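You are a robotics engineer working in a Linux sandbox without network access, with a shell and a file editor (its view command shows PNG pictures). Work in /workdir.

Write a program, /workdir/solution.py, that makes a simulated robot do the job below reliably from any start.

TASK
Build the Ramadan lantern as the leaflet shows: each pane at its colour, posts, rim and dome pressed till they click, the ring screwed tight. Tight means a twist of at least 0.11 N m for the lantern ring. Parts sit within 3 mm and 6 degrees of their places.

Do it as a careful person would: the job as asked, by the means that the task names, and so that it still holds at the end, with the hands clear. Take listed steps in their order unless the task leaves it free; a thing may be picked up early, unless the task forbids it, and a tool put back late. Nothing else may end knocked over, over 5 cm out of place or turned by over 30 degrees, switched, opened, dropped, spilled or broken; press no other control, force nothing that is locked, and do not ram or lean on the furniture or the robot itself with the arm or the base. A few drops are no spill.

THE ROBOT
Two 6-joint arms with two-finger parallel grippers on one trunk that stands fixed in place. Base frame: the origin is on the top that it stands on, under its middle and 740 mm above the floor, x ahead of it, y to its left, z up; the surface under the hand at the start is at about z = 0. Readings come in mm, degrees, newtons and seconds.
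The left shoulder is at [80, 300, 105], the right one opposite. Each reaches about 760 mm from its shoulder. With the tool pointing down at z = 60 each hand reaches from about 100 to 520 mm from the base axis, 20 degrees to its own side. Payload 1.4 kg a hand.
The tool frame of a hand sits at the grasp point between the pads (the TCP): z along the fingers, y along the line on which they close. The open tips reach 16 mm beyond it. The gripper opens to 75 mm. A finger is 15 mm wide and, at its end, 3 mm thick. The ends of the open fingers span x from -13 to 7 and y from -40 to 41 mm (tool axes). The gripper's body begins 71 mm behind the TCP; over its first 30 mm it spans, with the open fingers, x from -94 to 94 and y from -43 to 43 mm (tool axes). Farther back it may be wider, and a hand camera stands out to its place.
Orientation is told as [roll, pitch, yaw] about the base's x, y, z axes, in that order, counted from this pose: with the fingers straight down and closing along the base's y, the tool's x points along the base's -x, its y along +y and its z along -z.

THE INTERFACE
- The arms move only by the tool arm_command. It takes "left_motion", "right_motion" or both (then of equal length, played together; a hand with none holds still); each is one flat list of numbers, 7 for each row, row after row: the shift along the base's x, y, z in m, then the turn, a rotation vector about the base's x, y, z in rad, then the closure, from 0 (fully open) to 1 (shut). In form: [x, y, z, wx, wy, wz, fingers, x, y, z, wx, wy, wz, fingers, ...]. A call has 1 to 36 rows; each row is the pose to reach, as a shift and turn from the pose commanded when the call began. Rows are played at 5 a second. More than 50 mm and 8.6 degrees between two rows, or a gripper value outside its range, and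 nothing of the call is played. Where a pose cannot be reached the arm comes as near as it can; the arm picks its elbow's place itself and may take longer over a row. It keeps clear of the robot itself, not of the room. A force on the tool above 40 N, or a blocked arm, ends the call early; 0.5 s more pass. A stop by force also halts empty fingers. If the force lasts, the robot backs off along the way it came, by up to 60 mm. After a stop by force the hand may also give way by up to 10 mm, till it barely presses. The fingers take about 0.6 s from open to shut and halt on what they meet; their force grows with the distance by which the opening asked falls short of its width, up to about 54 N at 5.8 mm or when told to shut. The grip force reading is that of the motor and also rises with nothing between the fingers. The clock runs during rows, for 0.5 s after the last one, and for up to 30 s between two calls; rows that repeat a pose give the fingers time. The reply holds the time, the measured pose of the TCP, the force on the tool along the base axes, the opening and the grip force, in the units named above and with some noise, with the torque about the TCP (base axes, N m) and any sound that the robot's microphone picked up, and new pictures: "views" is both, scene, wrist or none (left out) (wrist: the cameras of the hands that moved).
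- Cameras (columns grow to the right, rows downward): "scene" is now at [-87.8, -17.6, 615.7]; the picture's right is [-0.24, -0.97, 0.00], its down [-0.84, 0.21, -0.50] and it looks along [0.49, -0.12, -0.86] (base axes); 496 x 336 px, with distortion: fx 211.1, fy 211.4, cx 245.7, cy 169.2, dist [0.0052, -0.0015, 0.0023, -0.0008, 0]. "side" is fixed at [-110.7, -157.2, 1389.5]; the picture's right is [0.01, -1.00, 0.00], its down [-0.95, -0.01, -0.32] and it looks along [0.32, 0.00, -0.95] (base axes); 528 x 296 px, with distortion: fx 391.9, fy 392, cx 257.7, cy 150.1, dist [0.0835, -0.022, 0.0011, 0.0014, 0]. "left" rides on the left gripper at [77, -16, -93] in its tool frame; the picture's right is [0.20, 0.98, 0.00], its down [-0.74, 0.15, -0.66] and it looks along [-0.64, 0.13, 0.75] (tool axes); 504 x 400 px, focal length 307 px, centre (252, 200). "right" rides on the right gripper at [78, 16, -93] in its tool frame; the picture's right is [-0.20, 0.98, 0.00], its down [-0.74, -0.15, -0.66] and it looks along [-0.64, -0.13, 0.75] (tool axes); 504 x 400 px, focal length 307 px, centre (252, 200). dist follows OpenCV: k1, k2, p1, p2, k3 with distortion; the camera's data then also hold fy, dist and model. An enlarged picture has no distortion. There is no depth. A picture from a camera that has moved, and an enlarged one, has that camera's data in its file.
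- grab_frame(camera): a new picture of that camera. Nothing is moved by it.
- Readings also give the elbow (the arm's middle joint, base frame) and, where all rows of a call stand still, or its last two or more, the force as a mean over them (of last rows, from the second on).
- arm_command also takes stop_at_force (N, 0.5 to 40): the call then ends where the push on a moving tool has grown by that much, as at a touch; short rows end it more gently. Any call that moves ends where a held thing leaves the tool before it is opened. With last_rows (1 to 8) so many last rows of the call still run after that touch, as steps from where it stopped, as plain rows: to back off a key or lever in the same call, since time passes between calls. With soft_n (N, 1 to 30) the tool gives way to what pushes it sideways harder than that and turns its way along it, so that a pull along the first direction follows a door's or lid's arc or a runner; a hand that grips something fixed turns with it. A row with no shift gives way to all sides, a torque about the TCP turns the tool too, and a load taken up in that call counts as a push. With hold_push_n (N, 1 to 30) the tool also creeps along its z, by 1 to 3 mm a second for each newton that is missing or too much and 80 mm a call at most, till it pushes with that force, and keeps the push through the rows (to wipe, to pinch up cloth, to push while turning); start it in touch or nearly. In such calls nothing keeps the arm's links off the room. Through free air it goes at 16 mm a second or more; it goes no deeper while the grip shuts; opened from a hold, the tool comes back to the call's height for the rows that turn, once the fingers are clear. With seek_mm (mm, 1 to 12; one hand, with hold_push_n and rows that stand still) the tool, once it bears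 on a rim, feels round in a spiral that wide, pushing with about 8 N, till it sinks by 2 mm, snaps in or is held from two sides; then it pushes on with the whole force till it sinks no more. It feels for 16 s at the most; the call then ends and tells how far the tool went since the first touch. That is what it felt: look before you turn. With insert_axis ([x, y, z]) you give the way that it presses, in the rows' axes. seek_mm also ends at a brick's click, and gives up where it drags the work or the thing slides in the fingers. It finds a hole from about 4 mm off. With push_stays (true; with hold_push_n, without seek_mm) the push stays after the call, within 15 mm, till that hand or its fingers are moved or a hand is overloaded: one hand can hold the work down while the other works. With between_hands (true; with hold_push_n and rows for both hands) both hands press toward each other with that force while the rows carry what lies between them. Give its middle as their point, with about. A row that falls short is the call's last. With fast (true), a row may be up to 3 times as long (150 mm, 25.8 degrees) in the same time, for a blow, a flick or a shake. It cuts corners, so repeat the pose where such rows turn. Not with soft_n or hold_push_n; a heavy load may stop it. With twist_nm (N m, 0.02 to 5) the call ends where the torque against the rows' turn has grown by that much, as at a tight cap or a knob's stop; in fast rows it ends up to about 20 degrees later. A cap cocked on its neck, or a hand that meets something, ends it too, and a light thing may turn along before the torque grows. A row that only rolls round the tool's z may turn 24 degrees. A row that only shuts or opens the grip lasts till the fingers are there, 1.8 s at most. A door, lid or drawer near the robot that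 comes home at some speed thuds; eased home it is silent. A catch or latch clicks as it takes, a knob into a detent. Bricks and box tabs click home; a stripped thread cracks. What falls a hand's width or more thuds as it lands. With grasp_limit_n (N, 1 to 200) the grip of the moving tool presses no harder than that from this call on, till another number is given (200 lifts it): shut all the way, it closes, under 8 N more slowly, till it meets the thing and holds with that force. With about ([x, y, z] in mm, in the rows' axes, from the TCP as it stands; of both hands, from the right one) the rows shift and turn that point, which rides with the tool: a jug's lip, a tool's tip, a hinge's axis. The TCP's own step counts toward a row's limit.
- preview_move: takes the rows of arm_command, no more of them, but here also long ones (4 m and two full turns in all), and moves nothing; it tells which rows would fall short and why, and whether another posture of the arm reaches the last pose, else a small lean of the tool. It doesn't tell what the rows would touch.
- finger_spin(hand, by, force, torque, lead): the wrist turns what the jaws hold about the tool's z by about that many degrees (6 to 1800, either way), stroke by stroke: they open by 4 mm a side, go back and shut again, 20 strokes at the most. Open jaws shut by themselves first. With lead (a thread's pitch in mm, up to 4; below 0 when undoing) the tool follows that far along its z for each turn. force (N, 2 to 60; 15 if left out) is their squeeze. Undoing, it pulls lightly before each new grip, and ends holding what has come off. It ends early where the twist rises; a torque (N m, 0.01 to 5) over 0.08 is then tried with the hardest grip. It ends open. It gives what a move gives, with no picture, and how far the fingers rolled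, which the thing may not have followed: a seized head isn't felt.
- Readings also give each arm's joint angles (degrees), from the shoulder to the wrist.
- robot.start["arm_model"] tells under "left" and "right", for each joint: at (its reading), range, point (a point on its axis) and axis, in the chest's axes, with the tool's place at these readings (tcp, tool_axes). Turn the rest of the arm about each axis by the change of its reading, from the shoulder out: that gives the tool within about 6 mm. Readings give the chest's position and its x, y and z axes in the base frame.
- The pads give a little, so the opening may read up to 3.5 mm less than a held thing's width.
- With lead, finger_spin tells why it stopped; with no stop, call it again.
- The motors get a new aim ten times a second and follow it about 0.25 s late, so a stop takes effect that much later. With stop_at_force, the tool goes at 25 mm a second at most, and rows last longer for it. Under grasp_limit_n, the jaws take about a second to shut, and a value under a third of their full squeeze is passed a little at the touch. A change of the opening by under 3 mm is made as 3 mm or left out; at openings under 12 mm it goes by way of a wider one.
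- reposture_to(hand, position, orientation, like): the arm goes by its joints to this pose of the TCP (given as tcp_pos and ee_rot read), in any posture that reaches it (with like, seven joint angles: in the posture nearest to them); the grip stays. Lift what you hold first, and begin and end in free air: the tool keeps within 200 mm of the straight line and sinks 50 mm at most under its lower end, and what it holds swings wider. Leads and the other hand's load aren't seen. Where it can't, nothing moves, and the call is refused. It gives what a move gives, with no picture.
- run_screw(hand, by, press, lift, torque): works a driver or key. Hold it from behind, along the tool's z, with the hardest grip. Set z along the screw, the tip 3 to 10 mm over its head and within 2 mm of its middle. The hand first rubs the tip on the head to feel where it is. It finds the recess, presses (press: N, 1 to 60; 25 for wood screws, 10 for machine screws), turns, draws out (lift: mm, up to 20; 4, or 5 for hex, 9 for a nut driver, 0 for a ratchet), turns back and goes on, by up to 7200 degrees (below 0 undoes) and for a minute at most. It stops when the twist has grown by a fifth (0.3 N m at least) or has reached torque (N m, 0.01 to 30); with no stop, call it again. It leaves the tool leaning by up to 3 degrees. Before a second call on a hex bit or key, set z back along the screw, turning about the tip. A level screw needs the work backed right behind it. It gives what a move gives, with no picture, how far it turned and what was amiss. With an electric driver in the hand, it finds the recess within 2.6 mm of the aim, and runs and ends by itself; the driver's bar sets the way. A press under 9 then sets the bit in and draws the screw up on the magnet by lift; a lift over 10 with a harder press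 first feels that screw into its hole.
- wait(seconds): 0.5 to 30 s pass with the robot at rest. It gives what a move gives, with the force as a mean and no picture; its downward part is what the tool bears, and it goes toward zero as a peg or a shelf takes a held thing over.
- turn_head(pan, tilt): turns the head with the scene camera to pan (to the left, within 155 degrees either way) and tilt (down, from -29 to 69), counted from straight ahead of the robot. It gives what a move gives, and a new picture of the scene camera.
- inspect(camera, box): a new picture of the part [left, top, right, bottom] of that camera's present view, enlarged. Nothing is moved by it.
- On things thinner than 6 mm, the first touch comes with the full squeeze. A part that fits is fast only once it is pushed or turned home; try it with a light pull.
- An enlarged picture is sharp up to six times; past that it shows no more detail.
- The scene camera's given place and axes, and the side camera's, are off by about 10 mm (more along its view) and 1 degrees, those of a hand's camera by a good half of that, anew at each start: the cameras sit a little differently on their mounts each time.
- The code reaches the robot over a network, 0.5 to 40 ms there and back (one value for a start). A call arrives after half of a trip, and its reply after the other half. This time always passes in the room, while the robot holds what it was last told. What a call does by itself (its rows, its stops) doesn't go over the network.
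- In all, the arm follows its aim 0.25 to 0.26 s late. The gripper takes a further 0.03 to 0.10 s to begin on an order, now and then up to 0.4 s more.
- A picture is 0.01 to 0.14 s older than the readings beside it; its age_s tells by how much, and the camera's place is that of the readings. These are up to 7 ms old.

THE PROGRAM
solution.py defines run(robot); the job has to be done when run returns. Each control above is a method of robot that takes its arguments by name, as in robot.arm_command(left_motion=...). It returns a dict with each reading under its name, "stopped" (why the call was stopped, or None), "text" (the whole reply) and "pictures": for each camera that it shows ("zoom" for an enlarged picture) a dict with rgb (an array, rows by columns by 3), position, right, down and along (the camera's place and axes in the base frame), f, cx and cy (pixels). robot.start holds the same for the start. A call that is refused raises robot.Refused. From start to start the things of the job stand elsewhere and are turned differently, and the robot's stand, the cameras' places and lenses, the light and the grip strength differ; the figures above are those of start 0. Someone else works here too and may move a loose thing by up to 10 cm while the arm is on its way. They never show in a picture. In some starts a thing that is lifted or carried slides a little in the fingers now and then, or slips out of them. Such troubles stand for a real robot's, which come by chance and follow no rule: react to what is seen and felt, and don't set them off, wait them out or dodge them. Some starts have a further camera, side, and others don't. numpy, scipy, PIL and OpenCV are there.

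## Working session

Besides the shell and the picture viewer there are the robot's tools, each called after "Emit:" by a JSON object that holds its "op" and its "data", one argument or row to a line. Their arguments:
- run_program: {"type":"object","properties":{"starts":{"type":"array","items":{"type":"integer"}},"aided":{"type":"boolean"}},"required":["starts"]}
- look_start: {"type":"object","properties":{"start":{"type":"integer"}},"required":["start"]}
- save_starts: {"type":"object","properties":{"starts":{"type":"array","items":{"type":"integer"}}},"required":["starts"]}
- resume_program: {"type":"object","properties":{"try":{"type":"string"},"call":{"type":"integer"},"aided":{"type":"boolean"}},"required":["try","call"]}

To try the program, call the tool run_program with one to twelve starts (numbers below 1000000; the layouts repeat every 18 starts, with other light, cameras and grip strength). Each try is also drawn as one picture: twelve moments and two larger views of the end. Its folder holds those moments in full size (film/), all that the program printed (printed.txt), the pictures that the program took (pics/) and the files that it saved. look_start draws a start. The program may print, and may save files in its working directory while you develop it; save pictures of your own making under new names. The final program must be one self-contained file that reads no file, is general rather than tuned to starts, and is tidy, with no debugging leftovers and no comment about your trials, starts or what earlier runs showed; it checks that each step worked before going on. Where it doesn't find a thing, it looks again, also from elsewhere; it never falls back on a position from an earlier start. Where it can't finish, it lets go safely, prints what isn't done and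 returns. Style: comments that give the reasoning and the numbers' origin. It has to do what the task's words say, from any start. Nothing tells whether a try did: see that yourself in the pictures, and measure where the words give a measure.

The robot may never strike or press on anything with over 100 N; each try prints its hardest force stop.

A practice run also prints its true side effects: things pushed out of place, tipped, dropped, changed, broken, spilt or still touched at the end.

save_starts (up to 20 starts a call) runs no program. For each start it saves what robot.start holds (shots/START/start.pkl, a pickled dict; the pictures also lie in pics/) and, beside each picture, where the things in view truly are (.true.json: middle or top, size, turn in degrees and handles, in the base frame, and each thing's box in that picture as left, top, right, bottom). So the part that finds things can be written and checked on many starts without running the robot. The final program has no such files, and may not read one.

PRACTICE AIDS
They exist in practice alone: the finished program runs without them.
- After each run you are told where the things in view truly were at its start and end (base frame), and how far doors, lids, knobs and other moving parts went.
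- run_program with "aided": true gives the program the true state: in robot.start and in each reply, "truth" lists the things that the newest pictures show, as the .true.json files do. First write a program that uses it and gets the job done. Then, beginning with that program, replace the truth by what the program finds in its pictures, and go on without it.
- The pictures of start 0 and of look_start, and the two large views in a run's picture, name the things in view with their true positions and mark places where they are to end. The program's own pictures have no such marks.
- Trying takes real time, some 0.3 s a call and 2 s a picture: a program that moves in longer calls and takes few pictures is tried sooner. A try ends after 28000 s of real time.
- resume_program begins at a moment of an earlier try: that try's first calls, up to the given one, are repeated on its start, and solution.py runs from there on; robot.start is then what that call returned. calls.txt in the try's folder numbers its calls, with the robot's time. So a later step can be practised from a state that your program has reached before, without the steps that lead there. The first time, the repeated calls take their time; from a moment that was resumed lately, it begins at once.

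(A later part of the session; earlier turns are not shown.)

```bash
cd /workdir; sed -n 140,560p dev/steps.py
```

```text
    arm, moment = list(cell.arms.values())[i], 0.0
    note('slide', thing.name, arm.hand, scores.max(), thing.T, goal)
    arm.other.park()
    if not look_over(arm, thing):
        raise Trouble('the %s is not where it was' % thing.name)
    take(arm, thing, hold, hold.poses[k])
    try:
        for _ in range(14):
            way, spin = (goal[:3, 3] - thing.T[:3, 3]) * (1, 1, 0), wrap(heading(goal[:, 0]) - heading(thing.T[:, 0]))
            left, centre = max(norm(way), 2 * abs(spin)), arm.grip[:3, 3]
            note('drag', thing.T, left, force, moment, arm.width, arm.force)
            if left < 8:
                break
            share = min(1.0, 30 / left)
            there = shifted(*thing.T[:2, 3] + share * way[:2]) @ rz(heading(thing.T[:, 0]) + share * spin)
            arm.line(there @ inv(arm.grip), push=arm.torques(np.r_[force * way / left, 0, 0, moment], centre), touching=True)
            behind = (there - thing.T)[:3, 3] @ unit(way)       # the arm gives by about 8 mm for each newton here
            force, moment = np.clip(force + behind / 8, 0, 14), np.clip(arm.wrench(centre)[5], -0.7, 0.7)
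        arm.relax()
    finally:
        let_go(arm, 12, hold.lead)
        cell.put(thing, level(thing.T))
    if not look_over(arm, thing):
        raise Trouble('the %s is not where it was dragged' % thing.name)


def best_pull(cell, rack, parts):
    """Where the rack lets these parts be taken most easily. It stays within 40 mm of its place, where 50 are allowed."""
    def gap(T):
        edges = np.vstack([np.linspace(*corners, 12) for corners in rack.points[::2].reshape(2, 2, 3)])
        return table_gaps(cell, apply(T, edges), [rack] + cell.parts_in(rack), 5.0).min()

    def merit(T):
        cell.put(rack, T)
        scores = [choose_grasp(cell.arms.values(), part, [part.hold] + part.spare * (part.holder is None), None, 0).score
                  for part in parts]
        away = norm((T - rack.home)[:2, 3])
        note('pull', sixes(inv(rack.home) @ T), np.array(scores))
        return np.clip(scores, -60, 15).sum() - 0.3 * away - 500 * (away > 46) + 5 * (T is start)

    start, yaws = rack.T, (0, -12, 12) if rack is cell.racks[0] else (0,)       # a post turns in its hole, a pane does not
    goals = [rack.home @ rz(bend) @ shifted(distance) @ rz(yaw - bend)
             for distance, bend, yaw in itertools.product((24, 32, 40), range(0, 360, 30), yaws)]
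    goal = max([start] + [T for T in goals if gap(T) > min(gap(start), 3)], key=merit)
    cell.put(rack, start)
    return None if goal is start else goal


def pull_rack(cell, rack, parts):
    """Pull a rack, if that helps much in taking these parts from it or from beside it."""
    if not look_over(cell.nearest_arm(rack), rack):
        raise Trouble('the %s is not where it was' % rack.name)
    rack.home = rack.T if rack.home is None else rack.home
    while cell.parts_in(rack) and (goal := best_pull(cell, rack, parts)) is not None:
        # The handle is a pane or post near the rack's middle, taken low, so that the rack neither turns nor tips.
        handle = min(cell.parts_in(rack), key=lambda p: abs(p.seat[1, 3]))
        length, width, _ = np.ptp(handle.points, axis=0)
        poses = handle.seat @ rz([0, 180])[:, None] @ held_at((-0.2 * length, 0, 42), [35, 42, 50])
        slide(cell, rack, Hold(poses, 0.0, width + 12, width, lead=80), goal, 1.5)
        if norm((rack.T - rack.home)[:2, 3]) < 46:
            break


def make_room(cell, part):
    """No grasp fits round a part, so move its nearest neighbour."""
    def gap(thing):
        return box_gap(apply(inv(thing.T), part.T[None, :3, 3]).T, thing.points)[0]

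    neighbour = min((t for t in cell.racks + cell.parts if t is not part and t.holder is None and t.T is not None), key=gap)
    if gap(neighbour) > 110:
        raise Trouble('no hand can take the %s' % part.name)
    persist(cell, neighbour, functools.partial(pull_rack, parts=[part]) if neighbour in cell.racks else shift, 2)


# ---------------------------------------------------------------- the steps of the leaflet

def choose_site(cell):
    """Where the base is to stand: near enough to the left arm for all six slots, and to the right for the top parts.

    From 320 and 380 mm on, the arms have to lean more and more. The panes' racks are on the left, so a
    corner of the base is to point at that shoulder: then each slot takes a pane with a moderate roll of the wrist."""
    base, sites = cell.base, block(np.arange(190, 271, 10), np.arange(-30, 71, 10), (0,))
    sites = np.vstack([sites, base.T[:3, 3] * (1, 1, 0)])
    left, right, drag = cdist([cell.left.shoulder, cell.right.shoulder, sites[-1]], sites)
    loose = [part for part in cell.parts if part.holder is None]
    cost = np.maximum(left - 320, 0) / 10 + np.maximum(right - 380, 0) / 10 + 0.01 * drag \
        + np.maximum(150 - table_gaps(cell, sites, [base] + loose, 150.0), 0) / 10 + np.maximum(190 - sites[:, 0], 0) \
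        + [3 * sum(in_the_way(cell, site, part.T[:3, 3], part.radius)[0] for part in loose) for site in sites]
    site, yaw = sites[np.argmin(cost)], heading(base.T[:, 0])
    return shifted(*site) @ rz(yaw + wrap(heading(site - cell.left.shoulder) - yaw, 60))


def set_base(cell, base):
    def off_site(leeway=1.0):
        off = sixes(inv(cell.site) @ base.T)
        return norm(off[:2]) > 14 * leeway or abs(wrap(off[5], 60)) > 8 * leeway

    check_table(cell)
    cell.site = choose_site(cell)
    note('site', cell.site, base.T)
    for part in cell.parts:
        if part.holder is None and in_the_way(cell, cell.site[:3, 3], part.T[:3, 3], part.radius)[0]:
            if not persist(cell, part, shift):
                raise Trouble('the %s cannot be moved out of the way' % part.name)
    if off_site():
        # One finger goes into the candle's well, the other outside a flat of the base.
        poses = base.alike[:, None] @ held_at((0, (WELL_SIDE + BASE_SIDE) / 2, BASE_TOP - 8), [0, 8], (0, 0, TIP))
        slide(cell, base, Hold(poses, 0.0, 66, 52.5), cell.site, 6.0)
    if not off_site(1.6) and cdist(np.array(cell.marks)[:, :2], base.T[None, :2, 3]).min() > 30:
        calibrate(cell, base, 3)        # the arms' errors matter most where the lantern is built
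        check_base(cell)
    if off_site(1.6):
        raise Trouble('the base is not at its site')


def fetch(cell, part, hover, turns=None):
    """Take a part for the lantern, if need be after setting it down afresh. Returns the arm and the seat, turned to suit it."""
    seats = part.place @ (part.alike if turns is None else turns)
    goals, givers = cell.base.T @ seats, None
    for _ in range(4):
        if part.fallen:
            givers = [arm.other for arm in cell.arms.values()
                      if np.isfinite(ease_at(arm, goals[:, None] @ part.hold.poses, part.hold.opening, [part], hover)).any()]
            givers = [arm for arm in givers if arm is not part.poor_giver] or givers
            arm = grab(cell, part, [part.across], None, 0, givers)
        else:
            arm = grab(cell, part, [part.hold], goals, hover)
        if arm:
            arm = pass_on(arm, goals, hover) if arm.manner is part.across else arm
            part.seat = seats[easiest(arm, goals, hover)]
            return arm, part.seat
        if part.holder or not shift(cell, part, givers):
            make_room(cell, part)
    raise Trouble('no hand can take the %s for the lantern' % part.name)


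def set_candle(cell, candle):
    arm, seat = fetch(cell, candle, 35)
    bring(arm, shifted(z=35) @ seat)
    any(lower(arm, seat, 4) for _ in pecks(arm, shifted(z=BASE_TOP - WELL_FLOOR) @ seat))
    leave(arm, 19)


def set_pane(cell, pane):
    """A pane goes in corner first, slides to the slot's end and then stands up, which needs no exact heading."""
    def slanted(along, height, slant=6.0):
        return seat @ shifted(21 + along, 0, height) @ ry(slant) @ shifted(-21)

    arm, seat = fetch(cell, pane, 30)
    top = BASE_TOP - WELL_FLOOR
    bring(arm, shifted(z=32) @ seat)
    for _ in pecks(arm, slanted(-3, top - 0.5), (21, 0, 0), likely=0.3):
        way = slanted(4, top - 4.5), slanted(4, top - 4.5, 0), slanted(0, top - 11, 0)
        arm.line(*[tool_for(arm, T) for T in way], step=2, touching=True)
        note('stood', offset(arm, seat), arm.force)
        if offset(arm, seat)[2] < top - 5.5 and lower(arm, seat, 3):
            break
    leave(arm, 11)


def set_post(cell, post):
    rack = cell.racks[1]
    if len(cell.parts_in(rack)) == 6:       # beside the leaflet or a wall, a post might be had only with a badly tilted hand
        with contextlib.suppress(Trouble):
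            persist(cell, rack, functools.partial(pull_rack, parts=cell.parts_in(rack)), 2)
    arm, seat = fetch(cell, post, 15)
    bring(arm, shifted(*14 * unit(seat[:2, 3]), 15) @ seat)
    any(press(arm, seat, (12, 18)) for _ in pecks(arm, shifted(z=PIN_TOP - BASE_TOP) @ seat))
    leave(arm, 9)


def press_collar(cell, rim):
    """Press on two opposite corners of the rim's collar with the open fingers, which loads all six pins alike."""
    tilts, fingertips = np.array([10, 20, 30, 40]), (4, 0, TIP)
    poses = ((rim.seat @ rim.alike)[:, None] @ rz(90) @ held_at((0, 0, COLLAR_TOP), tilts, fingertips))
    scores = np.array([ease_at(arm, cell.base.T @ poses, FULL_OPENING, [rim], 15) - 0.4 * tilts for arm in cell.arms.values()])
    if np.isinf(scores.max()):
        raise Trouble('no hand can press the rim')
    i, j, k = np.unravel_index(np.argmax(scores), scores.shape)
    arm, on_base = list(cell.arms.values())[i], poses[j, k]
    arm.closure = 0.0
    arm.travel(approach(cell.base.T @ on_base, 25))
    watch(arm, apply(rim.T, rim.middle))
    for height in (10, 4):
        measure(arm, rim)
        arm.settle(shifted(z=height) @ cell.base.T @ on_base, fingertips)
    goal = cell.base.T @ on_base
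    arm.line(shifted(z=-3) @ goal, step=2, touching=True)
    for force in (4, 12, 19, 25, 30, 34):       # the robot gives up at 40 N, and presses up to 3 N harder than asked
        arm.line(shifted(z=-1.5) @ arm.T, step=0.8, push=downward(arm, force, fingertips), touching=True)
        sunk = (apply(goal, fingertips) - apply(arm.T, fingertips))[2]
        note('collar', force, rim.clicked, sixes(inv(goal) @ arm.T), sunk, arm.force, arm.width)
        if rim.clicked or sunk > 6 + 0.3 * force:       # the joints' flex alone makes it seem to sink 0.3 mm a newton
            break
    arm.relax()
    arm.line(approach(arm.T, 35))
    return arm


def set_rim(cell, rim):
    """The rim is held at one side, so it is only laid on the pins with that grip."""
    arm, seat = fetch(cell, rim, 18)
    bring(arm, shifted(z=18) @ seat)
    for _ in pecks(arm, shifted(z=POST_PIN) @ seat):
        if press(arm, seat, (9,), apply(inv(arm.grip), (3, 0, 12))) or -3.5 < offset(arm, seat)[2] < 4.5:
            break
    let_go(arm, 12)
    confirm(arm if rim.clicked else press_collar(cell, rim), rim)


def set_dome(cell, dome):
    arm, seat = fetch(cell, dome, 20)
    bring(arm, shifted(z=20) @ seat)
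    any(press(arm, seat, (12, 20, 27, 34)) for _ in pecks(arm, shifted(z=COLLAR_TOP - RIM_PLATE) @ seat))
    leave(arm, 17)


def set_crown(cell, crown):
    arm, seat = fetch(cell, crown, 30)
    crown.model = crown_model(False)
    bring(arm, shifted(z=30) @ seat)
    any(lower(arm, seat, 2) for _ in pecks(arm, shifted(z=STUD_TOP - KNOB_TOP) @ seat))
    leave(arm, 16)


def turning_range(arm, ring, grasp, opening):
    """The middle and the width (degrees) of the widest range through which the arm can turn this grasp on the stud."""
    yaws = np.arange(0, 360, 5)
    poses = arm.cell.base.T @ shifted(z=5) @ ring.place @ rz(yaws) @ grasp
    ok = ease(arm, poses, opening, [ring]) + 0.03 * np.abs(ik(arm.hand, poses)[:, 5]) > 9
    runs = [np.cumprod(np.roll(ok, -k)).sum() for k in range(len(yaws))]
    return yaws[np.argmax(runs)] + 2.5 * (max(runs) - 1), 5.0 * (max(runs) - 1)


def set_ring(cell, ring):
    """Hold the ring by its nut, bear on the stud with it and turn till the thread has caught."""
    arm, _ = fetch(cell, ring, 15, rz(np.arange(0, 360, 10)))
    middle, width = turning_range(arm, ring, inv(arm.grip), arm.width)
    note('range', middle, width)
    sweep = min(45, width)
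    start = ring.place @ rz(middle + sweep / 2)
    entry = shifted(z=RING_ENTRY) @ start
    bring(arm, shifted(z=20) @ start)
    for _ in range(6):
        hover(arm, shifted(z=2.5) @ entry)
        arm.line(tool_for(arm, shifted(z=-3) @ entry), step=1.5, touching=True)
        arm.line(tool_for(arm, shifted(z=-3) @ entry), step=0.5, push=downward(arm, 3), touching=True)
        measure(arm, ring)
        off = offset(arm, start)
        note('on stud', off, arm.force)
        if norm(off[:2]) < 4:       # the turning also rubs it toward the middle, where it drops over the stud
            for turned in np.linspace(0, sweep, 5)[1:]:
                height = min(off[2], offset(arm, start)[2]) - 1
                way = [tool_for(arm, shifted(z=height) @ start @ rz(-a)) for a in (turned - sweep / 8, turned)]
                arm.line(*way, step=6, push=downward(arm, 3), touching=True)
            note('turned', offset(arm, start))
        arm.relax()
        # The arm is so soft here that a pull of 1.5 N lifts a ring that has not caught by over 5 mm.
        before = offset(arm, start)[2]
        arm.line(shifted(z=2) @ arm.T, step=1, push=downward(arm, -1.5), touching=True)
        rise = offset(arm, start)[2] - before
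        measure(arm, ring)
        off = offset(arm, start)
        note('pulled', rise, off, arm.force)
        arm.relax()
        if rise < 2.5 and norm(off[:2]) < 2.5 and off[2] < RING_ENTRY - 0.5:
            ring.seat = shifted(z=RING_ENTRY - 3) @ start @ rz(off[5])
            return leave(arm, 30)       # wide enough to pass the loop
        arm.line(shifted(z=max(RING_ENTRY + 5 - off[2], 1)) @ arm.T, step=3)
    raise Trouble("the ring's thread does not catch")


def tighten(cell, ring):
    """Screw the ring down in quarter turns, taking its loop by the faces and by the edges in turn."""
    def tool(yaw):
        return cell.base.T @ shifted(z=height) @ ring.place @ rz(yaw) @ grasp

    def sweep(first, last, **options):
        arm.line(*[tool(yaw) for yaw in np.linspace(first, last, int(abs(first - last) / 8) + 2)[1:]], rest=0, **options)

    def hand_yaw():
        return end + wrap(heading((inv(cell.base.T @ ring.place) @ arm.T @ inv(grasp))[:, 0]) - end)

    def twist():
        return arm.torque[2] + np.cross(arm.T[:3, 3] - ring.T[:3, 3], arm.force)[2] / 1000

    def creep():
        """Go on in small steps. The reading is up to 0.1 N m too high, and rises by 0.016 N m a degree once the
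        ring is seated; so 5 degrees past a steady 0.15 N m, the twist is between 0.13 and 0.25 N m."""
        first, firm = hand_yaw(), 0
        for yaw in np.arange(first - 1.5, max(first - 25, end - 4), -1.5):
            arm.line(tool(yaw), step=3, touching=True)
            firm = firm + 1 if twist() >= 0.15 else 0
            note('creep', yaw, hand_yaw(), twist(), arm.width)
            if arm.width < arm.held_width - 0.5:        # the loop is working its way out of the pads
                return firm > 0
            if firm == 2:
                arm.line(tool(yaw - 5), step=3, touching=True)
                note('final', hand_yaw(), twist(), arm.width)
                return True
        return False

    grasp = held_at((0, 0, RING_LOOP), 60, (0, 0, 10))
    arm = max(cell.arms.values(), key=lambda arm: turning_range(arm, ring, grasp, 60)[1])
    end = turning_range(arm, ring, grasp, 60)[0] - 50
    note('range', arm.hand, turning_range(arm, ring, grasp, 60))
    seat = inv(ring.place) @ ring.seat
    height, yaw = seat[2, 3], heading(seat[:, 0])
    arm.closure = 1 - 60 / FULL_OPENING
    arm.travel(approach(tool(end + 45), 40))
    for stroke in range(48):        # the thread has under 7 turns of 1 mm
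        if stroke % 3 == 0:
            found = measure(arm, ring, 0 if stroke else 4)
            if not found.good(0.4):
                ring.holder = None
                raise Trouble('the ring is not seen on its stud')
            seat = inv(cell.base.T @ ring.place) @ found.T
            # Each picture tells the height to 1.5 mm only, but the thread tells exactly how it changes.
            height, yaw = height + (seat[2, 3] - height) / min(2 + stroke / 3, 5), heading(seat[:, 0])
        begin = end + 8 + (yaw - end - 8) % 90
        if stroke:
            sweep(hand_yaw(), begin, step=14)
        else:
            arm.line(approach(tool(begin), 40), tool(begin))
        arm.fingers(0)
        note('stroke', stroke, height, yaw, begin - end, arm.width, apply(arm.T, (0, 0, 10)) - apply(tool(begin), (0, 0, 10)))
        ring.holder = None
        arm.hold(ring, inv(arm.T) @ cell.base.T @ shifted(z=height) @ ring.place @ rz(yaw))
        try:
            if not (2 < arm.width < 8 or 33 < arm.width < 39):
                raise Trouble('the fingers missed the ring')
            try:
                sweep(begin, end, step=14 if height > 2.5 else 7, touching=True, twist_nm=0.12,
                      push=downward(arm, 1.5 if height > 5 else 0))
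                resists = twist() >= 0.15
            except Stopped:
                resists = True
            note('   end', hand_yaw() - end, twist(), arm.force, arm.width, resists)
            tight = resists and creep() and height < 3
            if arm.push.any():
                arm.relax(1)
        finally:
            turned = begin - hand_yaw()
            height, yaw, arm.held = height - turned / 360, yaw - turned, None
            cell.set_in(ring, cell.base, shifted(z=height) @ ring.place @ rz(yaw))
            arm.fingers(60)
        if tight:
            with contextlib.suppress(Trouble):
                sweep(hand_yaw(), end + 45, step=14)
                arm.line(approach(arm.T, 40))
            return
    raise Trouble('the ring does not get tight')


# ---------------------------------------------------------------- the job

class Part(Thing):
    """A part of the lantern: its place on the base, the step that sets it there, and how it is taken.

    The spare holds are only for moving it on the table. A part that can fall over has a hold across it for that
    case, and then its last rest is the lying one."""

    def __init__(self, name, model, turns, place, step, hold, spare=(), across=None, clicks=False, rests=(np.eye(4),)):
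        super().__init__(name, model, turns=turns, rests=rests)
        self.place, self.step, self.hold, self.spare, self.across, self.clicks = place, step, hold, list(spare), across, clicks
        self.spins = step is set_ring
        self.poor_giver = None      # the arm that has failed to pass it to the other one
        if step is set_pane:        # a pane is the same either way up
            self.alike = np.vstack([self.alike, shifted(z=PANE_HEIGHT) @ ry(180) @ self.alike])

    @property
    def fallen(self):
        return self.across is not None and abs(self.T[2, 2]) < 0.5


def make_parts():
    """All parts in the leaflet's order. The more upright the hand, the stiffer the arm, hence the cost of a tilt."""
    def hold(poses, tilts, *sizes):
        tilts = np.array(tilts, float)
        return Hold(poses(tilts), 0.4 * np.abs(tilts), *sizes)

    def lying(height, width, thickness, leans, yaw=0):
        """The holds from above on a lying part, near its foot. With these leans the other hand has room at its top."""
        def across(leans, rolls):
            depths = thickness / 2 - 0.8 - 5.8 * np.abs(np.sin(np.radians(leans)))      # the fingertips are 11.6 mm wide
            poses = rz(yaw) @ shifted(depths) @ held_at((0, 0, height), 90 + leans, (1.2, 0, TIP)) @ rz(rolls)[:, None]
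            return Hold(poses, 0.4 * np.abs(leans), width + 14, width, 2.0)

        return {'across': across(np.array(leans), [0]), 'spare': [across(np.arange(-24, 25, 12), [0, 180])]}

    rim_foot = BASE_TOP + POST_HEIGHT
    crown_foot = rim_foot + RIM_PLATE + KNOB_TOP
    # Close to a wall there is room for the gripper's body only if the hand leans sideways.
    leans, tilts = np.meshgrid((0, -10, 10, -15, 15, -20, 20, -25, 25), np.arange(0, 51, 10))
    candle = Hold(shifted(z=47) @ rx(leans) @ held_at((0, 0, 0), tilts), 0.3 * tilts + 0.5 * np.abs(leans), 33, 22)
    pane = hold(lambda t: held_at((0, 0, PANE_HEIGHT - 12), t), (15, 20, 25, 30, 35, 40, 50), 22, 4)
    # A post is taken by its pin. Beyond a tilt of 30 degrees the hand's camera no longer shows its foot.
    tilts = np.array([10, 15, 20, 25, 30, 35, 42, 50])
    post = Hold(on_axis(POST_HEIGHT, tilts, 2.8), 0.4 * tilts + np.maximum(tilts - 30, 0), 9, 4.6, 2.0)
    rim = hold(lambda t: np.array([held_at((0, side * COLLAR_OUT, RIM_PLATE + 1.5), t, (7, 0, TIP)) for side in (1, -1)]),
               (10, 20, 30, 40), 16, 2.5)       # by a wall of its collar
    dome = hold(lambda t: rz([0, 20, 40])[:, None] @ on_axis(63, t), (25, 30, 35, 40, 45), 44, 23.8)       # by its knob
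    crown = hold(lambda t: on_axis(2.5, t), (30, 35, 40, 45), 54, 34)
    nut = hold(lambda t: rz(90) @ held_at((0, 0, 6), 90 - t, (2.5, 0, 12.5)), (0, 5, 10, 15, 20), 36, 22.4)
    return [
        Part('candle', CANDLE, 24, shifted(z=WELL_FLOOR), set_candle, candle, rests=[np.eye(4), ry(90)],
             **lying(11, 22, 22, (0, -12, 12))),
        *[Part('pane', pane_model('glass'), 2, None, set_pane, pane, rests=[rx(-90)], **lying(15, 42, 4, (12, 18), 90))
          for _ in range(6)],
        *[Part('post', POST, 24, rz(60 * k) @ shifted(PIN_OUT, 0, BASE_TOP), set_post, post,
               clicks=True, rests=[ry(90)], **lying(32, 11, 11, (0, 12))) for k in range(6)],
        Part('rim', RIM, 6, shifted(z=rim_foot), set_rim, rim, clicks=True),
        Part('dome', dome_model(), 6, shifted(z=rim_foot + RIM_PLATE), set_dome, dome,
             [hold(lambda t: rz([0, 30])[:, None] @ on_axis(65, t), (-10, 0, 12), 44, 23.8)], clicks=True),
        Part('crown', crown_model(True), 24, shifted(z=crown_foot), set_crown, crown,
             [hold(lambda t: on_axis(3.5, t), (-10, 0, 15), 50, 34)]),
        # The ring lies on the edges of its nut and its loop, 12 degrees past the level.
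        Part('ring', ring_model(), 2, shifted(z=crown_foot + CROWN_HEIGHT), set_ring, nut,
             [hold(lambda t: shifted(z=6) @ rx(102) @ rz([90, -90])[:, None] @ held_at((0, 0, 0), t, (1, 0, 11)),
                   (-15, 0, 15, 30), 36, 22.4)], rests=[rx(-102)])]
```

```bash
cd /workdir; cat dev/arm.py dev/cell.py; cat dev/parts.py
```

```text
# ---------------------------------------------------------------- driving a soft arm
# Both figures were read off the arm: the stiffness from how far it trails under a known push, the
# friction from how far a command has to reverse before a joint follows.

STIFFNESS = np.array([80.0, 80, 80, 10, 10, 10])        # N m per rad
FRICTION = np.array([0.3, 0.5, 0.55, 0.45, 0.42, 0.35])     # degrees
# What is wrong with an arm's readings, as first guess and spread: each joint's offset and play
# (degrees), its flex (degrees per N m), and the camera's seat (mm, degrees).
ERRORS = np.r_[[0.0] * 6, [0.13] * 6, [0, 0.07, 0.03, 0.4, 0.6, 0], [0.0] * 6]
SPREAD = np.r_[[1.5] * 3, [3.0] * 3, [0.08] * 6, [0.01, 0.04, 0.04, 0.2, 0.2, 0.2], [6.0] * 3, [1.0] * 3]
MASSES = ((1, 1.2, (0, 0, 170)), (2, 0.9, (-50, 0, 140)), (3, 0.45, (0, 0, 60)), (5, 0.9, (-35, 0, -110)))


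def torques(hand, q, link, point, force):
    """The torque (N m) at each joint from a force (N) on a point of this link."""
    frames = links(hand, q)
    at = frames[link] @ np.r_[point, 1.0]
    return np.stack([np.sum(f[..., :3, axis] * np.cross(at[..., :3] - f[..., :3, 3], force), -1) * (j <= link)
                     for j, (f, axis) in enumerate(zip(frames[:5] + frames[4:5], (2, 1, 1, 1, 0, 2)))], -1) / 1000


def weight_torques(hand, q):
    return sum(torques(hand, q, link, point, -9.81 * mass * Z) for link, mass, point in MASSES)


def misreading(errors, lag, load):
    """True minus read joint angles; lag (-1 to 1) tells to which side each joint's play is taken up."""
    return errors[:6] - errors[6:12] * lag + errors[12:18] * load


def camera_pose(pic):
    return pose(Rot.from_matrix(np.array([pic['right'], pic['down'], pic['along']]).T).as_matrix(), pic['position'])


class Arm:
    """One arm. All poses and joint angles that go in or come out are true ones, not readings."""

    def __init__(self, cell, hand):
        self.cell, self.hand, self.other = cell, hand, None
        self.errors, self.slack = ERRORS.copy(), 20.0
        self.lag, self.side, self.sag, self.free_sag = np.zeros((4, 6))
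        self.closure, self.push, self.shoulder = 0.0, np.zeros(6), np.array([60, 300 * SIDE[hand], 0])
        self.held = self.grip = self.held_width = None      # what it holds, the pose of that in the tool, the opening
        self.manner = None      # the kind of grasp that it holds it with
        self.station = PARKED       # the posture in which it waits while the other arm works
        self.balked = np.zeros((0, 6))      # postures beyond which it would not go
        self.take(cell.robot.start)
        self.aim = fk(hand, self.q)
        self.mount = inv(self.aim) @ camera_pose(cell.robot.start['pictures'][hand])

    def take(self, reply):
        roll, pitch, yaw = reply[self.hand + '_ee_rot']
        self.q = ik(self.hand, shifted(*reply[self.hand + '_tcp_pos']) @ rz(yaw) @ ry(pitch) @ rx(roll) @ DOWN)
        self.width = float(reply[self.hand + '_width'])
        self.force, self.torque = (np.array(reply.get(self.hand + key, np.zeros(3)), float)
                                   for key in ('_contact_force', '_ft_torque'))

    @property
    def joints(self):
        return self.q + misreading(self.errors, self.lag, weight_torques(self.hand, self.q) - self.push)

    @property
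    def T(self):
        return fk(self.hand, self.joints)

    def camera(self, joints, errors=None):
        return fk(self.hand, joints) @ self.mount @ small((self.errors if errors is None else errors)[18:])

    def margin(self, joints):
        return margin(joints - self.errors[:6])

    def hold(self, thing, grip):
        self.held, self.grip, self.held_width = thing, grip, self.width

    def load(self):
        return np.c_[apply(self.grip, self.held.skin), np.zeros(len(self.held.skin))] if self.held else None

    def balls(self, joints):
        centres, radii = arm_balls(self.hand, joints, self.width, self.load())
        return centres[0], radii + self.slack

    def torques(self, wrench, point=(0, 0, 0)):
        """The joint torques that put this force (N) and moment (N m), in base axes, on a point of the tool."""
        force, moment = np.asarray(wrench[:3], float), np.asarray(wrench[3:], float)
        moment = moment + np.cross(self.T[:3, :3] @ point, force) / 1000
        return np.r_[force / 1000, moment] @ jacobian(self.hand, self.joints)

    def wrench(self, point=(0, 0, 0)):
        """The force and moment that the joints' springs now put on a point of the tool, beyond their friction."""
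        lead = ik(self.hand, self.aim) - self.q - self.sag - FRICTION * self.side
        return np.linalg.solve(np.array([self.torques(w, point) for w in np.eye(6)]).T, np.radians(lead) * STIFFNESS)

    def relax(self, rows=4, push=np.zeros(6)):
        """Take the push off, or down to this one, where the tool stands."""
        self.follow([self.joints] * rows, push=np.linspace(self.push, push, rows + 1)[1:], touching=True)

    def command(self, motion, **options):
        """Send rows to the arm. Returns None, or why they fell short."""
        reply = self.cell.call('arm_command', **{self.hand + '_motion': motion}, **options)
        if reply['stopped'] or 'out of reach' in reply['text']:
            # The command has been cut back to somewhere unknown. The force reading tells how far it leads.
            lead = np.degrees(self.torques(-np.r_[self.force, self.torque]) / STIFFNESS) * (not reply['stopped'])
            self.aim, self.push = fk(self.hand, self.q + lead), np.zeros(6)
            return reply['stopped'] or 'out of reach'

    def follow(self, path, push=0.0, rest=2, touching=False, leeway=0.8, **options):
        """Play a path of postures, one to a row.

        The command runs ahead of each joint by its friction and by the sag that was last seen in free air.
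        push holds joint torques to exert, for all rows or for each: it is asked for as a lead on the springs."""
        path = np.atleast_2d(path)
        push = np.broadcast_to(push, path.shape)
        sides = [self.side]
        for step in np.diff(np.vstack([self.joints, path]), axis=0):
            sides.append(np.clip(sides[-1] + step / 0.08, -1, 1))
        sides = np.array(sides[1:])
        reads = path - misreading(self.errors, sides, weight_torques(self.hand, path) - push)
        orders = reads + FRICTION * sides + self.sag + np.degrees(push / STIFFNESS)
        orders = np.clip(orders, LIMITS[:, 0] + 0.5, LIMITS[:, 1] - 0.5)
        rows = [ik(self.hand, self.aim)]
        for order in orders:
            parts = int(stride(self.hand, np.array([rows[-1], order]))[0] / 40) + 1
            rows += list(np.linspace(rows[-1], order, parts + 1)[1:])
        rows = fk(self.hand, np.array(rows[1:] + rows[-1:] * rest))
        before = self.q
        for batch in np.array_split(rows, math.ceil(len(rows) / 36)):
            motion = [float(x) for T in batch for x in
                      (*(T[:3, 3] - self.aim[:3, 3]) / 1000, *turn_between(self.aim, T), self.closure)]
            self.aim = batch[-1]
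            why = self.command(motion, **options)
            if why:
                if why == 'out of reach' or 'blocked' in why and not touching:
                    self.balked = np.vstack([self.balked, self.joints])
                raise Stopped('the %s arm fell short: %s' % (self.hand, why))
        # The motors went along the plan, bent so that it ends where they were read; the play trails them.
        went = reads + (self.q - reads[-1]) * np.linspace(0, 1, len(reads) + 1)[1:, None]
        for step in np.diff(np.vstack([before, went]), axis=0):
            self.lag = np.clip(self.lag + step / np.maximum(self.errors[6:12], 0.03), -1, 1)
        self.side, self.push = sides[-1], push[-1]
        if not touching:
            self.sag = np.clip(orders[-1] - self.q - FRICTION * self.side, self.free_sag - leeway, self.free_sag + leeway)

    def travel(self, goal, parking=False):
        """Go to a posture or pose by a free way, slowly where it is tight and at the way's corners."""
        goal = goal if goal.ndim == 1 else ik(self.hand, goal)
        if self.margin(goal) < 0:
            raise Trouble('the %s arm cannot reach its goal' % self.hand)
        if arms_apart(self, np.linspace(self.joints, goal, 8)[1:]).min() < 25 and not parking:
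            self.other.park()
        way, path = route(self, goal), []
        for a, b in zip(way, way[1:]):
            postures, along = leg(self.hand, a, b, 6.0)
            speed = np.minimum(0.6 * clearance(self, postures), 0.7 * np.minimum(along, along[-1] - along))
            rows = np.r_[0, np.cumsum(np.diff(along) / np.clip(speed[1:] + 5, 6, 36))]
            share = np.interp(np.linspace(0, rows[-1], int(rows[-1]) + 2)[1:], rows, np.linspace(0, 1, len(rows)))
            path += list(a + share[:, None] * (b - a))
        self.follow(path, leeway=2.0)
        # The joints sag by a degree at most. Any more means that the robot has shifted its command.
        self.sag = self.free_sag = np.clip(self.sag, -1, 1)
        self.aim = fk(self.hand, self.q + FRICTION * self.side + self.sag)

    def park(self):
        if np.abs(self.joints - self.station).max() > 6:
            self.travel(self.station, parking=True)

    def line(self, *goals, step=5.0, push=0.0, **options):
        """Move the tool straight from pose to pose, so many mm to a row, while the push changes evenly."""
        poses = [self.T]
        for goal in goals:
            start = poses[-1]
            shift, spin = goal[:3, 3] - start[:3, 3], turn_between(start, goal)
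            n = int(max(norm(shift), 100 * norm(spin)) / step) + 1
            poses += [pose(turn(spin * k / n) @ start[:3, :3], start[:3, 3] + shift * k / n) for k in range(1, n + 1)]
        path = ik(self.hand, np.array(poses[1:]))
        if self.margin(path).min() < -2:
            raise Trouble('the %s arm cannot follow a straight line there' % self.hand)
        self.follow(path, np.linspace(self.push, np.broadcast_to(push, 6), len(path) + 1)[1:], **options)

    def settle(self, goal, point=(0, 0, 0), within=0.8, tries=3):
        """Correct in free air until this point of the tool is where the goal pose has it."""
        for k in range(tries):
            if norm(apply(self.T, point) - apply(goal, point)) < within:
                break
            self.line(goal, leeway=0.8 + 0.5 * k)       # it may have to push a loose pane aside

    def fingers(self, opening):
        """Set the opening (mm; 0 is the full squeeze) while the arm's command stays as it is."""
        self.closure = float(np.clip(1 - opening / FULL_OPENING, 0, 1))
        self.command([0.0] * 6 + [self.closure])        # such a row waits for the fingers


# ---------------------------------------------------------------- the robot as a whole, and its calibration

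MAST = [Piece(None, lathe([(45, 0), (45, 25)], 8), rough=True), Piece(None, block((-22, 22), (-22, 22), (0, 700)), rough=True)]


class Cell:
    """The robot, what it knows of the room, and the pictures by which it has measured its own errors."""

    def __init__(self, robot):
        self.robot, self.things = robot, [Thing('mast', MAST, shifted(-10), 5.0)]
        self.arms = {hand: Arm(self, hand) for hand in SIDE}
        self.left, self.right = self.arms.values()
        self.left.other, self.right.other = self.right, self.left
        self.lens = dict(robot.start['pictures'])
        self.base = Thing('base', base_model(['glass'] * 6), turns=6)
        self.things.append(self.base)
        self.walls, self.racks, self.parts, self.site = [], [], [], None     # the site is where the base is to stand
        self.fitting = None     # the part that is being built in
        self.floor = 100.0      # until the table has been searched, the hands stay above anything on it
        self.head_error, self.sightings, self.marks = np.zeros(6), [], []
        self.pans = itertools.cycle((0, -12, 12))       # where the head looks at each attempt to survey the room

    def obstacles(self):
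        return [t for t in self.things + self.walls if t.T is not None and t not in (self.left.held, self.right.held)]

    def nearest_arm(self, thing):
        return min(self.arms.values(), key=lambda arm: norm(thing.T[:3, 3] - arm.shoulder))

    def hand_with(self, thing):
        return next((arm for arm in self.arms.values() if arm.held is thing), None)

    def park(self):
        for arm in self.arms.values():
            arm.park()

    def parts_in(self, holder):
        return [t for t in self.things if t.holder is holder]

    def put(self, thing, T, sure=True):
        """Note where a thing is; what stands in it goes with it."""
        thing.T, thing.anchor = T, T if sure else thing.anchor
        for part in self.parts_in(thing):
            part.T = None if T is None else T @ part.seat

    def set_in(self, part, holder, seat):
        part.holder, part.seat, part.T = holder, seat, holder.T @ seat

    def whole(self, thing):
        """The model of a thing with all that stands in it."""
        return thing.model + [q.placed(part.seat) for part in self.parts_in(thing) for q in part.model]

    def call(self, control, **arguments):
        try:
            reply = getattr(self.robot, control)(**arguments)
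        except self.robot.Refused as refusal:
            raise Trouble('%s was refused: %s' % (control, refusal))
        for arm in self.arms.values() if 'left_tcp_pos' in reply else ():
            arm.take(reply)
            if arm.held:
                arm.held.T = arm.T @ arm.grip
        heard = str(reply.get('heard'))
        if self.fitting and ('snap' in heard or 'pop' in heard):        # a pop is a click coming undone
            self.fitting.clicked = heard.rfind('snap') > heard.rfind('pop')
        return reply

    def camera(self, name):
        if name == 'scene':
            return camera_pose(self.lens[name]) @ small(self.head_error)
        return self.arms[name].camera(self.arms[name].joints)

    def look(self, name, points=None, border=8.0, box=None, grey=None):
        """A picture from this camera, enlarged (up to six times) so that it just shows the points."""
        lens = self.lens[name]
        size = np.array(lens['rgb'].shape[1::-1])
        if points is not None:
            d = apply(inv(self.camera(name)), points)
            depth = np.maximum(d[:, 2:], 30.0)
            low = np.clip((lens['f'] * (d[:, :2] - border) / depth).min(0) + (lens['cx'], lens['cy']), 0, size)
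            high = np.clip((lens['f'] * (d[:, :2] + border) / depth).max(0) + (lens['cx'], lens['cy']), 0, size)
            half = size * np.clip(((high - low) / size).max(), 1 / 6, 1) / 2
            middle = np.clip((low + high) / 2, half, size - half)
            box = np.r_[middle - half, middle + half]
        box = [int(round(x)) for x in ((0, 0, *size) if box is None else box)]
        pic = self.call('inspect', camera=name, box=box)['pictures']['zoom']
        if name != 'scene':     # the camera's place has more digits than the tool's reading
            arm = self.arms[name]
            arm.q = ik(name, camera_pose(pic) @ inv(arm.mount))
            if arm.held:
                arm.held.T = arm.T @ arm.grip
        blockers = [b for a in self.arms.values()
                    for b in arm_blockers(a.hand, a.joints, a.width)[-1 if a.hand == name else 0:]]
        view = View(pic, self.camera(name), blockers, grey)
        view.name = name
        view.readings = None if name == 'scene' else (arm.q, arm.lag, weight_torques(name, arm.q) - arm.push)
        return view

    def posed(self, name, readings, errors):
        """Where a camera was at these readings, if the robot has these errors."""
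        if name == 'scene':
            return camera_pose(self.lens[name]) @ small(errors[name])
        q, lag, load = readings
        return self.arms[name].camera(q + misreading(errors[name], lag, load), errors[name])

    def sight(self, view, found, mark):
        """Keep a fitted pose for the calibration: that of a numbered flat thing, or (None) of the hand's own fingers."""
        floor = np.r_[[0.3] * 3, [0.001] * 3]
        weights = np.linalg.cholesky(np.linalg.inv(0.3 * found.cov + np.diag(floor ** 2))).T
        self.sightings.append((view.name, view.readings, inv(view.T) @ found.T, weights, mark))

    def calibrate(self):
        """Find the errors of both arms and the head, and the marks' places, that agree best with all sightings."""
        def unpack(x):
            return {'left': x[:24], 'right': x[24:48], 'scene': x[48:54]}, x[54:].reshape(-1, 3)

        def misfit(x, sighting):
            errors, marks = unpack(x)
            name, readings, seen, weights, mark = sighting
            if mark is None:
                off = inv(self.arms[name].mount @ small(errors[name][18:]) @ seen)
            else:
                off = inv(self.posed(name, readings, errors) @ seen) @ shifted(*marks[mark][:2]) @ rz(marks[mark][2])
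            return weights @ (sixes(off) * np.r_[1, 1, 1, np.radians([1, 1, 1])])

        x = np.r_[self.left.errors, self.right.errors, self.head_error, np.ravel(self.marks)]
        guess = np.r_[ERRORS, ERRORS, np.zeros(6), x[54:]]
        spread = np.r_[SPREAD, SPREAD, 8, 8, 15, 1, 1, 1, np.full(len(x) - 54, 1e3)]
        own = {'left': range(24), 'right': range(24, 48), 'scene': range(48, 54)}
        for _ in range(3):
            H, g = np.diag(spread ** -2.0), (guess - x) / spread ** 2
            for sighting in self.sightings:
                mark = sighting[-1]
                used = [*own[sighting[0]], *([] if mark is None else range(54 + 3 * mark, 57 + 3 * mark))]
                r = misfit(x, sighting)
                J = np.array([misfit(x + 1e-3 * np.eye(len(x))[k], sighting) - r for k in used]).T / 1e-3
                trust = 1 / (1 + r @ r / 100) if len(self.sightings) > 8 else 1.0
                H[np.ix_(used, used)] += trust * J.T @ J
                g[used] -= trust * J.T @ r
            x = x + np.linalg.solve(H, g)
        errors, marks = unpack(x)
        self.left.errors, self.right.errors, self.head_error, self.marks = *errors.values(), list(marks)


def measure_fingers(cell, arm):
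    """See where the open fingers are in the hand's own camera, which ties that camera to the fingertips."""
    view = cell.look(arm.hand, box=(126, 60, 378, 260))
    view.blockers = []
    model = hand_model(round(arm.width))
    found = fit([view], model, arm.T, 6, 0.5, search=16, reach=5)
    found = fit([view], model, found.T, 3, 0.5)
    if found.good(0.7):
        cell.sight(view, found, None)
    return found.good(0.7)


def sight_mark(cell, view, thing, guess, doubt):
    """Fit the newest mark's thing to a picture, and calibrate afresh with it. Tells whether it was seen."""
    blockers, fits = others(cell, thing), []
    # Until its arm is calibrated, a hand's camera may look more than 10 degrees past where it is read to look.
    for swing in [(0, 0, 0), *circle(7, 0, 6), *circle(13, 0, 8)][:None if doubt > 30 else 1]:
        start = view.T @ small(np.r_[0, 0, 0, swing]) @ inv(view.T) @ guess
        rough = fit([view], thing.model, start, doubt, doubt / 7, doubt, blockers=blockers, reach=7)
        fits.append(fit([view], thing.model, rough.T, 10, 3, blockers=blockers))
        if fits[-1].good(0.8, 60):
            break
    found = max(fits, key=lambda body: body.share * body.count)
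    if found.good(0.6, 60):
        cell.sight(view, found, len(cell.marks) - 1)
        cell.calibrate()
        cell.put(thing, shifted(*cell.marks[-1][:2]) @ rz(cell.marks[-1][2]))
    note('calib', view.name, thing.name, found.T, found.share, found.count, cell.marks[-1], view=view, items=[(thing.model, found.T)], blockers=blockers)
    return found.good(0.6, 60)


def calibrate_arm(cell, arm, thing, count):
    """Look at a thing from postures as unlike as possible, and learn the arm's errors as the views come in."""
    visited, seen, fresh, fingers = [arm.joints], 0, arm.slack > 0, False
    arm.closure = 0.0
    for _ in range(2 * count):
        choices = viewpoints(arm, apply(thing.T, thing.middle), (115 + thing.radius, 325 + thing.radius))
        if seen >= count or not len(choices):
            break
        unlike = cdist(choices, visited).min(1)
        visited.append(choices[np.argmax(unlike) if seen else np.argmin(np.abs(unlike - 30))])
        with contextlib.suppress(Trouble):
            arm.travel(visited[-1])
            fingers = fingers or not fresh or measure_fingers(cell, arm)
            doubt = 45.0 if fresh and seen < 3 else 20.0
            seen += sight_mark(cell, cell.look(arm.hand, apply(thing.T, thing.points), doubt), thing, thing.T, doubt)
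    if fresh and (seen < 3 or not fingers):
        raise Trouble('the %s hand cannot be calibrated' % arm.hand)
    arm.slack = 0.0


def calibrate(cell, thing, count):
    """Have all three cameras look at a thing that stands flat on the table, each hand's up to so many times."""
    cell.park()
    cell.marks.append(np.r_[thing.T[:2, 3], heading(thing.T[:, 0])])
    try:
        if sight_mark(cell, cell.look('scene', apply(thing.T, thing.points), 30), thing, thing.T, 20.0):
            for arm in cell.arms.values():
                calibrate_arm(cell, arm, thing, count)
        elif thing is cell.base:
            raise Trouble('the base is not where it was')
    except Trouble:
        # The thing may have been moved between two views, which would spoil the sums.
        cell.marks.pop()
        cell.sightings = [s for s in cell.sightings if s[-1] != len(cell.marks)]
        raise
    note('calibrated', cell.head_error, cell.left.errors[:6], cell.right.errors[:6])
# ---------------------------------------------------------------- the lantern's parts
# All sizes (mm) were measured in enlarged pictures of the parts. Each part's origin is the middle of its
# underside, and the corners of the six-sided ones lie on its x axis.

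COLOURS = ('red', 'green', 'blue')
BASE_TOP, BASE_SIDE, WELL_FLOOR, WELL_SIDE = 30.4, 61.2, 16.3, 11.6     # the well is the candle's socket
SLOT_OUT, PIN_OUT, PIN_TOP = 48.4, 56.4, 38.0
PANE_HEIGHT, POST_HEIGHT, POST_PIN = 102.0, 90.0, 8.0
RIM_PLATE, COLLAR_TOP, COLLAR_OUT = 6.0, 16.0, 36.0
KNOB_TOP, STUD_TOP, CROWN_HEIGHT = 76.5, 98.0, 12.0
RING_LOOP = 32.4
RACK_PLACES = np.arange(100, -101, -40)
RACK_FLOOR = 5.0
RING_ENTRY = 9.5        # how far above its seat the ring meets the stud's tip


def base_model(marks=()):
    model = [Piece('gold', lathe([(77, 0), (77, 5.8), (72.7, 16.4)], 6)),
             Piece('gold', lathe([(70.7, 16.4), (70.7, BASE_TOP)], 6))]
    for k, colour in enumerate(marks):
        model += [Piece(colour, block((52.85, 61.5), (-18, 18), (30.7,)), Z).placed(rz(60 * k + 30)),
                  Piece(colour, block((61.5,), (-18, 18), (18.6, 30.7)), X).placed(rz(60 * k + 30))]
    return model


def pane_model(colour):
    """Seen at a grazing angle a pane mirrors the room, so each face is a patch that counts only where it shows well."""
    corners = block((-21, 21), (-2, 2), (0, PANE_HEIGHT))
    return [Piece(colour, corners, rough=True)] \
        + [Piece(colour, corners[corners @ n == (corners @ n).max()], n) for n in (X, -X, Y, -Y, Z)]


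def six_walls(outer, inner, bottom, top):
    return [Piece('gold', np.vstack([circle(r, z, 6, 60 * k)[:2] for r in (outer, inner) for z in (bottom, top)]))
            for k in range(6)]


def dome_model():
    profile = np.array([(49.2, 12), (52.4, 18), (48.2, 32.6), (33.5, 48.4), (13.5, 61)])
    model = [Piece('gold', lathe([(49.2, 0), profile[0]], 6)), Piece('gold', lathe(profile, 6)),
             Piece('gold', lathe([(11.9, 61), (11.9, KNOB_TOP)])),
             Piece('gold', lathe([(2.8, KNOB_TOP), (2.8, STUD_TOP - 1), (1.8, STUD_TOP)], 16))]
    for band, size in ((1, 4.1), (2, 3.0)):     # a dark dot sits in the middle of each face of two bands
        low, high = (np.array([r * math.sqrt(0.75), 0, z]) for r, z in profile[band:band + 2])
        axes = np.array([Y, unit(high - low), np.cross(Y, unit(high - low))])
        dot = Piece('gap', circle(size, 0.3, 12) @ axes + (low + high) / 2, axes[2])
        model += [dot.placed(rz(30 + 60 * k)) for k in range(6)]
    return model


def crown_model(on_table):
    """On the table its sides are lost in its own shadow, and only the top is good to measure by."""
    profiles = [(13.5, 0), (13.5, 1.5)], [(13, 1.5), (17, 4), (17, CROWN_HEIGHT)]
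    return [Piece('teal', lathe(profile), rough=on_table) for profile in profiles] \
        + [Piece('teal face', circle(17, CROWN_HEIGHT), Z), Piece('bore', circle(3.4, CROWN_HEIGHT, 16), Z)]


def ring_model():
    tube = apply(shifted(15.8) @ rx(90), circle(2.9, 0, 12))
    arc = Piece('gold', np.vstack([tube, apply(rz(15), tube)]))
    nut = [Piece('gold', lathe([(11.2, 0), (11.2, 11.4), (4, 17.4)], 24)),
           Piece('gold face', circle(11.1, 0), -Z), Piece('bore', circle(3.4, 0, 16), -Z)]
    return nut + [arc.placed(shifted(z=RING_LOOP) @ rx(90) @ rz(15 * k)) for k in range(24)]


POST = [Piece('brass', lathe([(5.5, 0), (5.5, POST_HEIGHT)], 24)),
        Piece('brass', lathe([(2.3, POST_HEIGHT), (2.3, 95.5), (0.8, POST_HEIGHT + POST_PIN)], 12))]
CANDLE = [Piece('wax', lathe([(11, 0), (11, 58)])), Piece('white', circle(11, 58), Z)]
RIM = six_walls(69.25, 40.25, 0, RIM_PLATE) + six_walls(42.8, 40.25, RIM_PLATE, COLLAR_TOP)
PANE_RACK = [Piece('wood', block((-32, 32), (-116.5, 116.5), (0, 22)))]
POST_RACK = [Piece('wood', block((-23.7, 23.7), (-118, 118), (0, 27.7)))]
LEAFLET = [Piece('paper', [(x + t, y, z) for y in (-212, 212) for x, z in ((0, 0), (80, 294)) for t in (0, 1)])]
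```

```bash
cd /workdir; cat dev/t25.py; ls runs | tail -8; cut -c1-230 runs/048*/log.txt | tail -70
```

```text
def main(cell):
    import glob
    load_state(cell, glob.glob('/workdir/runs/044_start1013/m0904*')[0]); DBG['draw'] = False
    ring = cell.parts[-1]; cell.fitting = ring; ring.clicked = True
    for a in cell.arms.values(): a.take(cell.robot.start)
    grasp = held_at((0, 0, RING_LOOP), 60, (0, 0, 10))
    arm = max(cell.arms.values(), key=lambda arm: turning_range(arm, ring, grasp, 60)[1])
    end = turning_range(arm, ring, grasp, 60)[0] - 50
    found = measure(arm, ring, 4); seat = inv(cell.base.T @ ring.place) @ found.T
    height, yaw = 6.45, heading(seat[:, 0])
    def tool(yaw): return cell.base.T @ shifted(z=height) @ ring.place @ rz(yaw) @ grasp
    def sweep(first, last, **o): arm.line(*[tool(y) for y in np.linspace(first, last, int(abs(first - last) / 8) + 2)[1:]], rest=0, **o)
    def hand_yaw(): return end + wrap(heading((inv(cell.base.T @ ring.place) @ arm.T @ inv(grasp))[:, 0]) - end)
    def close(y):
        arm.fingers(0); ring.holder = None; arm.hold(ring, inv(arm.T) @ cell.base.T @ shifted(z=height) @ ring.place @ rz(y))
    def load(w):
        arm.line(T0 @ inv(arm.grip), step=20, push=arm.torques(np.array(w, float), apply(arm.grip, (0, 0, RING_LOOP))), touching=True)
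    def say(*a): print(*map(fmt, a))
    def repress():
        for f in (12, 20, 27, 34):
            arm.line(shifted(z=-1.5) @ arm.T, step=0.3, push=downward(arm, f), touching=True)
            say('  press', f, ring.clicked, sixes(inv(T0) @ ring.T), arm.force, arm.width)
            if ring.clicked: break
        arm.relax(6); arm.line(T0 @ inv(arm.grip), touching=True)
    begin = end + 8 + (yaw - end - 8) % 90
    arm.line(approach(tool(begin), 40), tool(begin)); close(yaw); sweep(begin, end, step=14, touching=True)
    yaw -= begin - hand_yaw(); arm.held = None; arm.fingers(60)
    begin = end + 8 + (yaw - end - 8) % 90
    sweep(hand_yaw(), begin, step=14); close(yaw); sweep(begin, begin - 45, step=14, touching=True)
    T0 = ring.T.copy(); say('width', arm.width, arm.force, arm.torque)
    side = arm.T[:3, 1]; ahead = np.cross(side, Z)
    print(DBG['last']['text'])
    def back():
        arm.line(T0 @ inv(arm.grip), step=2, touching=True)
        if not ring.clicked: repress()
    try:
        for P in (0, 10):
            for name, w in (('side', side), ('-ahead', -ahead), ('ahead', ahead)):
                arm.line(T0 @ inv(arm.grip), step=0.3, push=downward(arm, P), touching=True); T1 = ring.T.copy()
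                for k in np.arange(3, 17, 1.5):
                    load(np.r_[k * w - P * Z, 0, 0, 0]); d = sixes(inv(T1) @ ring.T)
                    if not ring.clicked or norm(d[:2]) > 12: break
                say(name, P, 'ended', k, ring.clicked, d, arm.force, arm.torque, arm.width)
                back()
        T1 = ring.T.copy()
        for k in range(10, 26, 3):
            load([0, 0, k, 0, 0, 0]); d = sixes(inv(T1) @ ring.T); say('pull', k, ring.clicked, d, arm.force)
            if not ring.clicked or d[2] > 4: break
        arm.follow([arm.joints] * 5, push=np.linspace(arm.push, 0 * arm.push, 6)[1:], touching=True); back()
        for size in (4, 7, 10):
            for name, w in (('side', side), ('ahead', ahead)):
                G = T0 @ inv(arm.grip)
                arm.line(shifted(*size * w) @ G, shifted(*-size * w) @ G, G, step=25, touching=True); say('jerk', name, size, ring.clicked); back()
    except Trouble as e: say('TROUBLE', e)
    arm.held = None; arm.fingers(60); arm.line(approach(arm.T, 40)); cell.set_in(ring, cell.base, ring.seat)
044_start1024
044_start1025
044_start1026
044_start1029
045_start1013
046_start1013
047_start1013
048_start1013
c905 lantern [0.84 -0.42 0.32] [0.07 0.23 0.02] 0.95 18 7.99 
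c906   far scene [0.04 -1.54 -0.68] 0.82 199 
c907   far left [-1.6 -2 -1.] 0.81 115 
c907 held 0 [-0.53 -1.05 1.29] [0.01 0.12 0.59] 0.89 490 rel [0 -0.5 221.3 -0.1 0.2 15.3] 
c907    
c907    
c907    
c934   TEXT ['heard: pop'] 
c936   TEXT ['stopped in row 8 (right hand): the arm was blocked; the commanded pose is now the measured one'] 
c938 BUILT 
```

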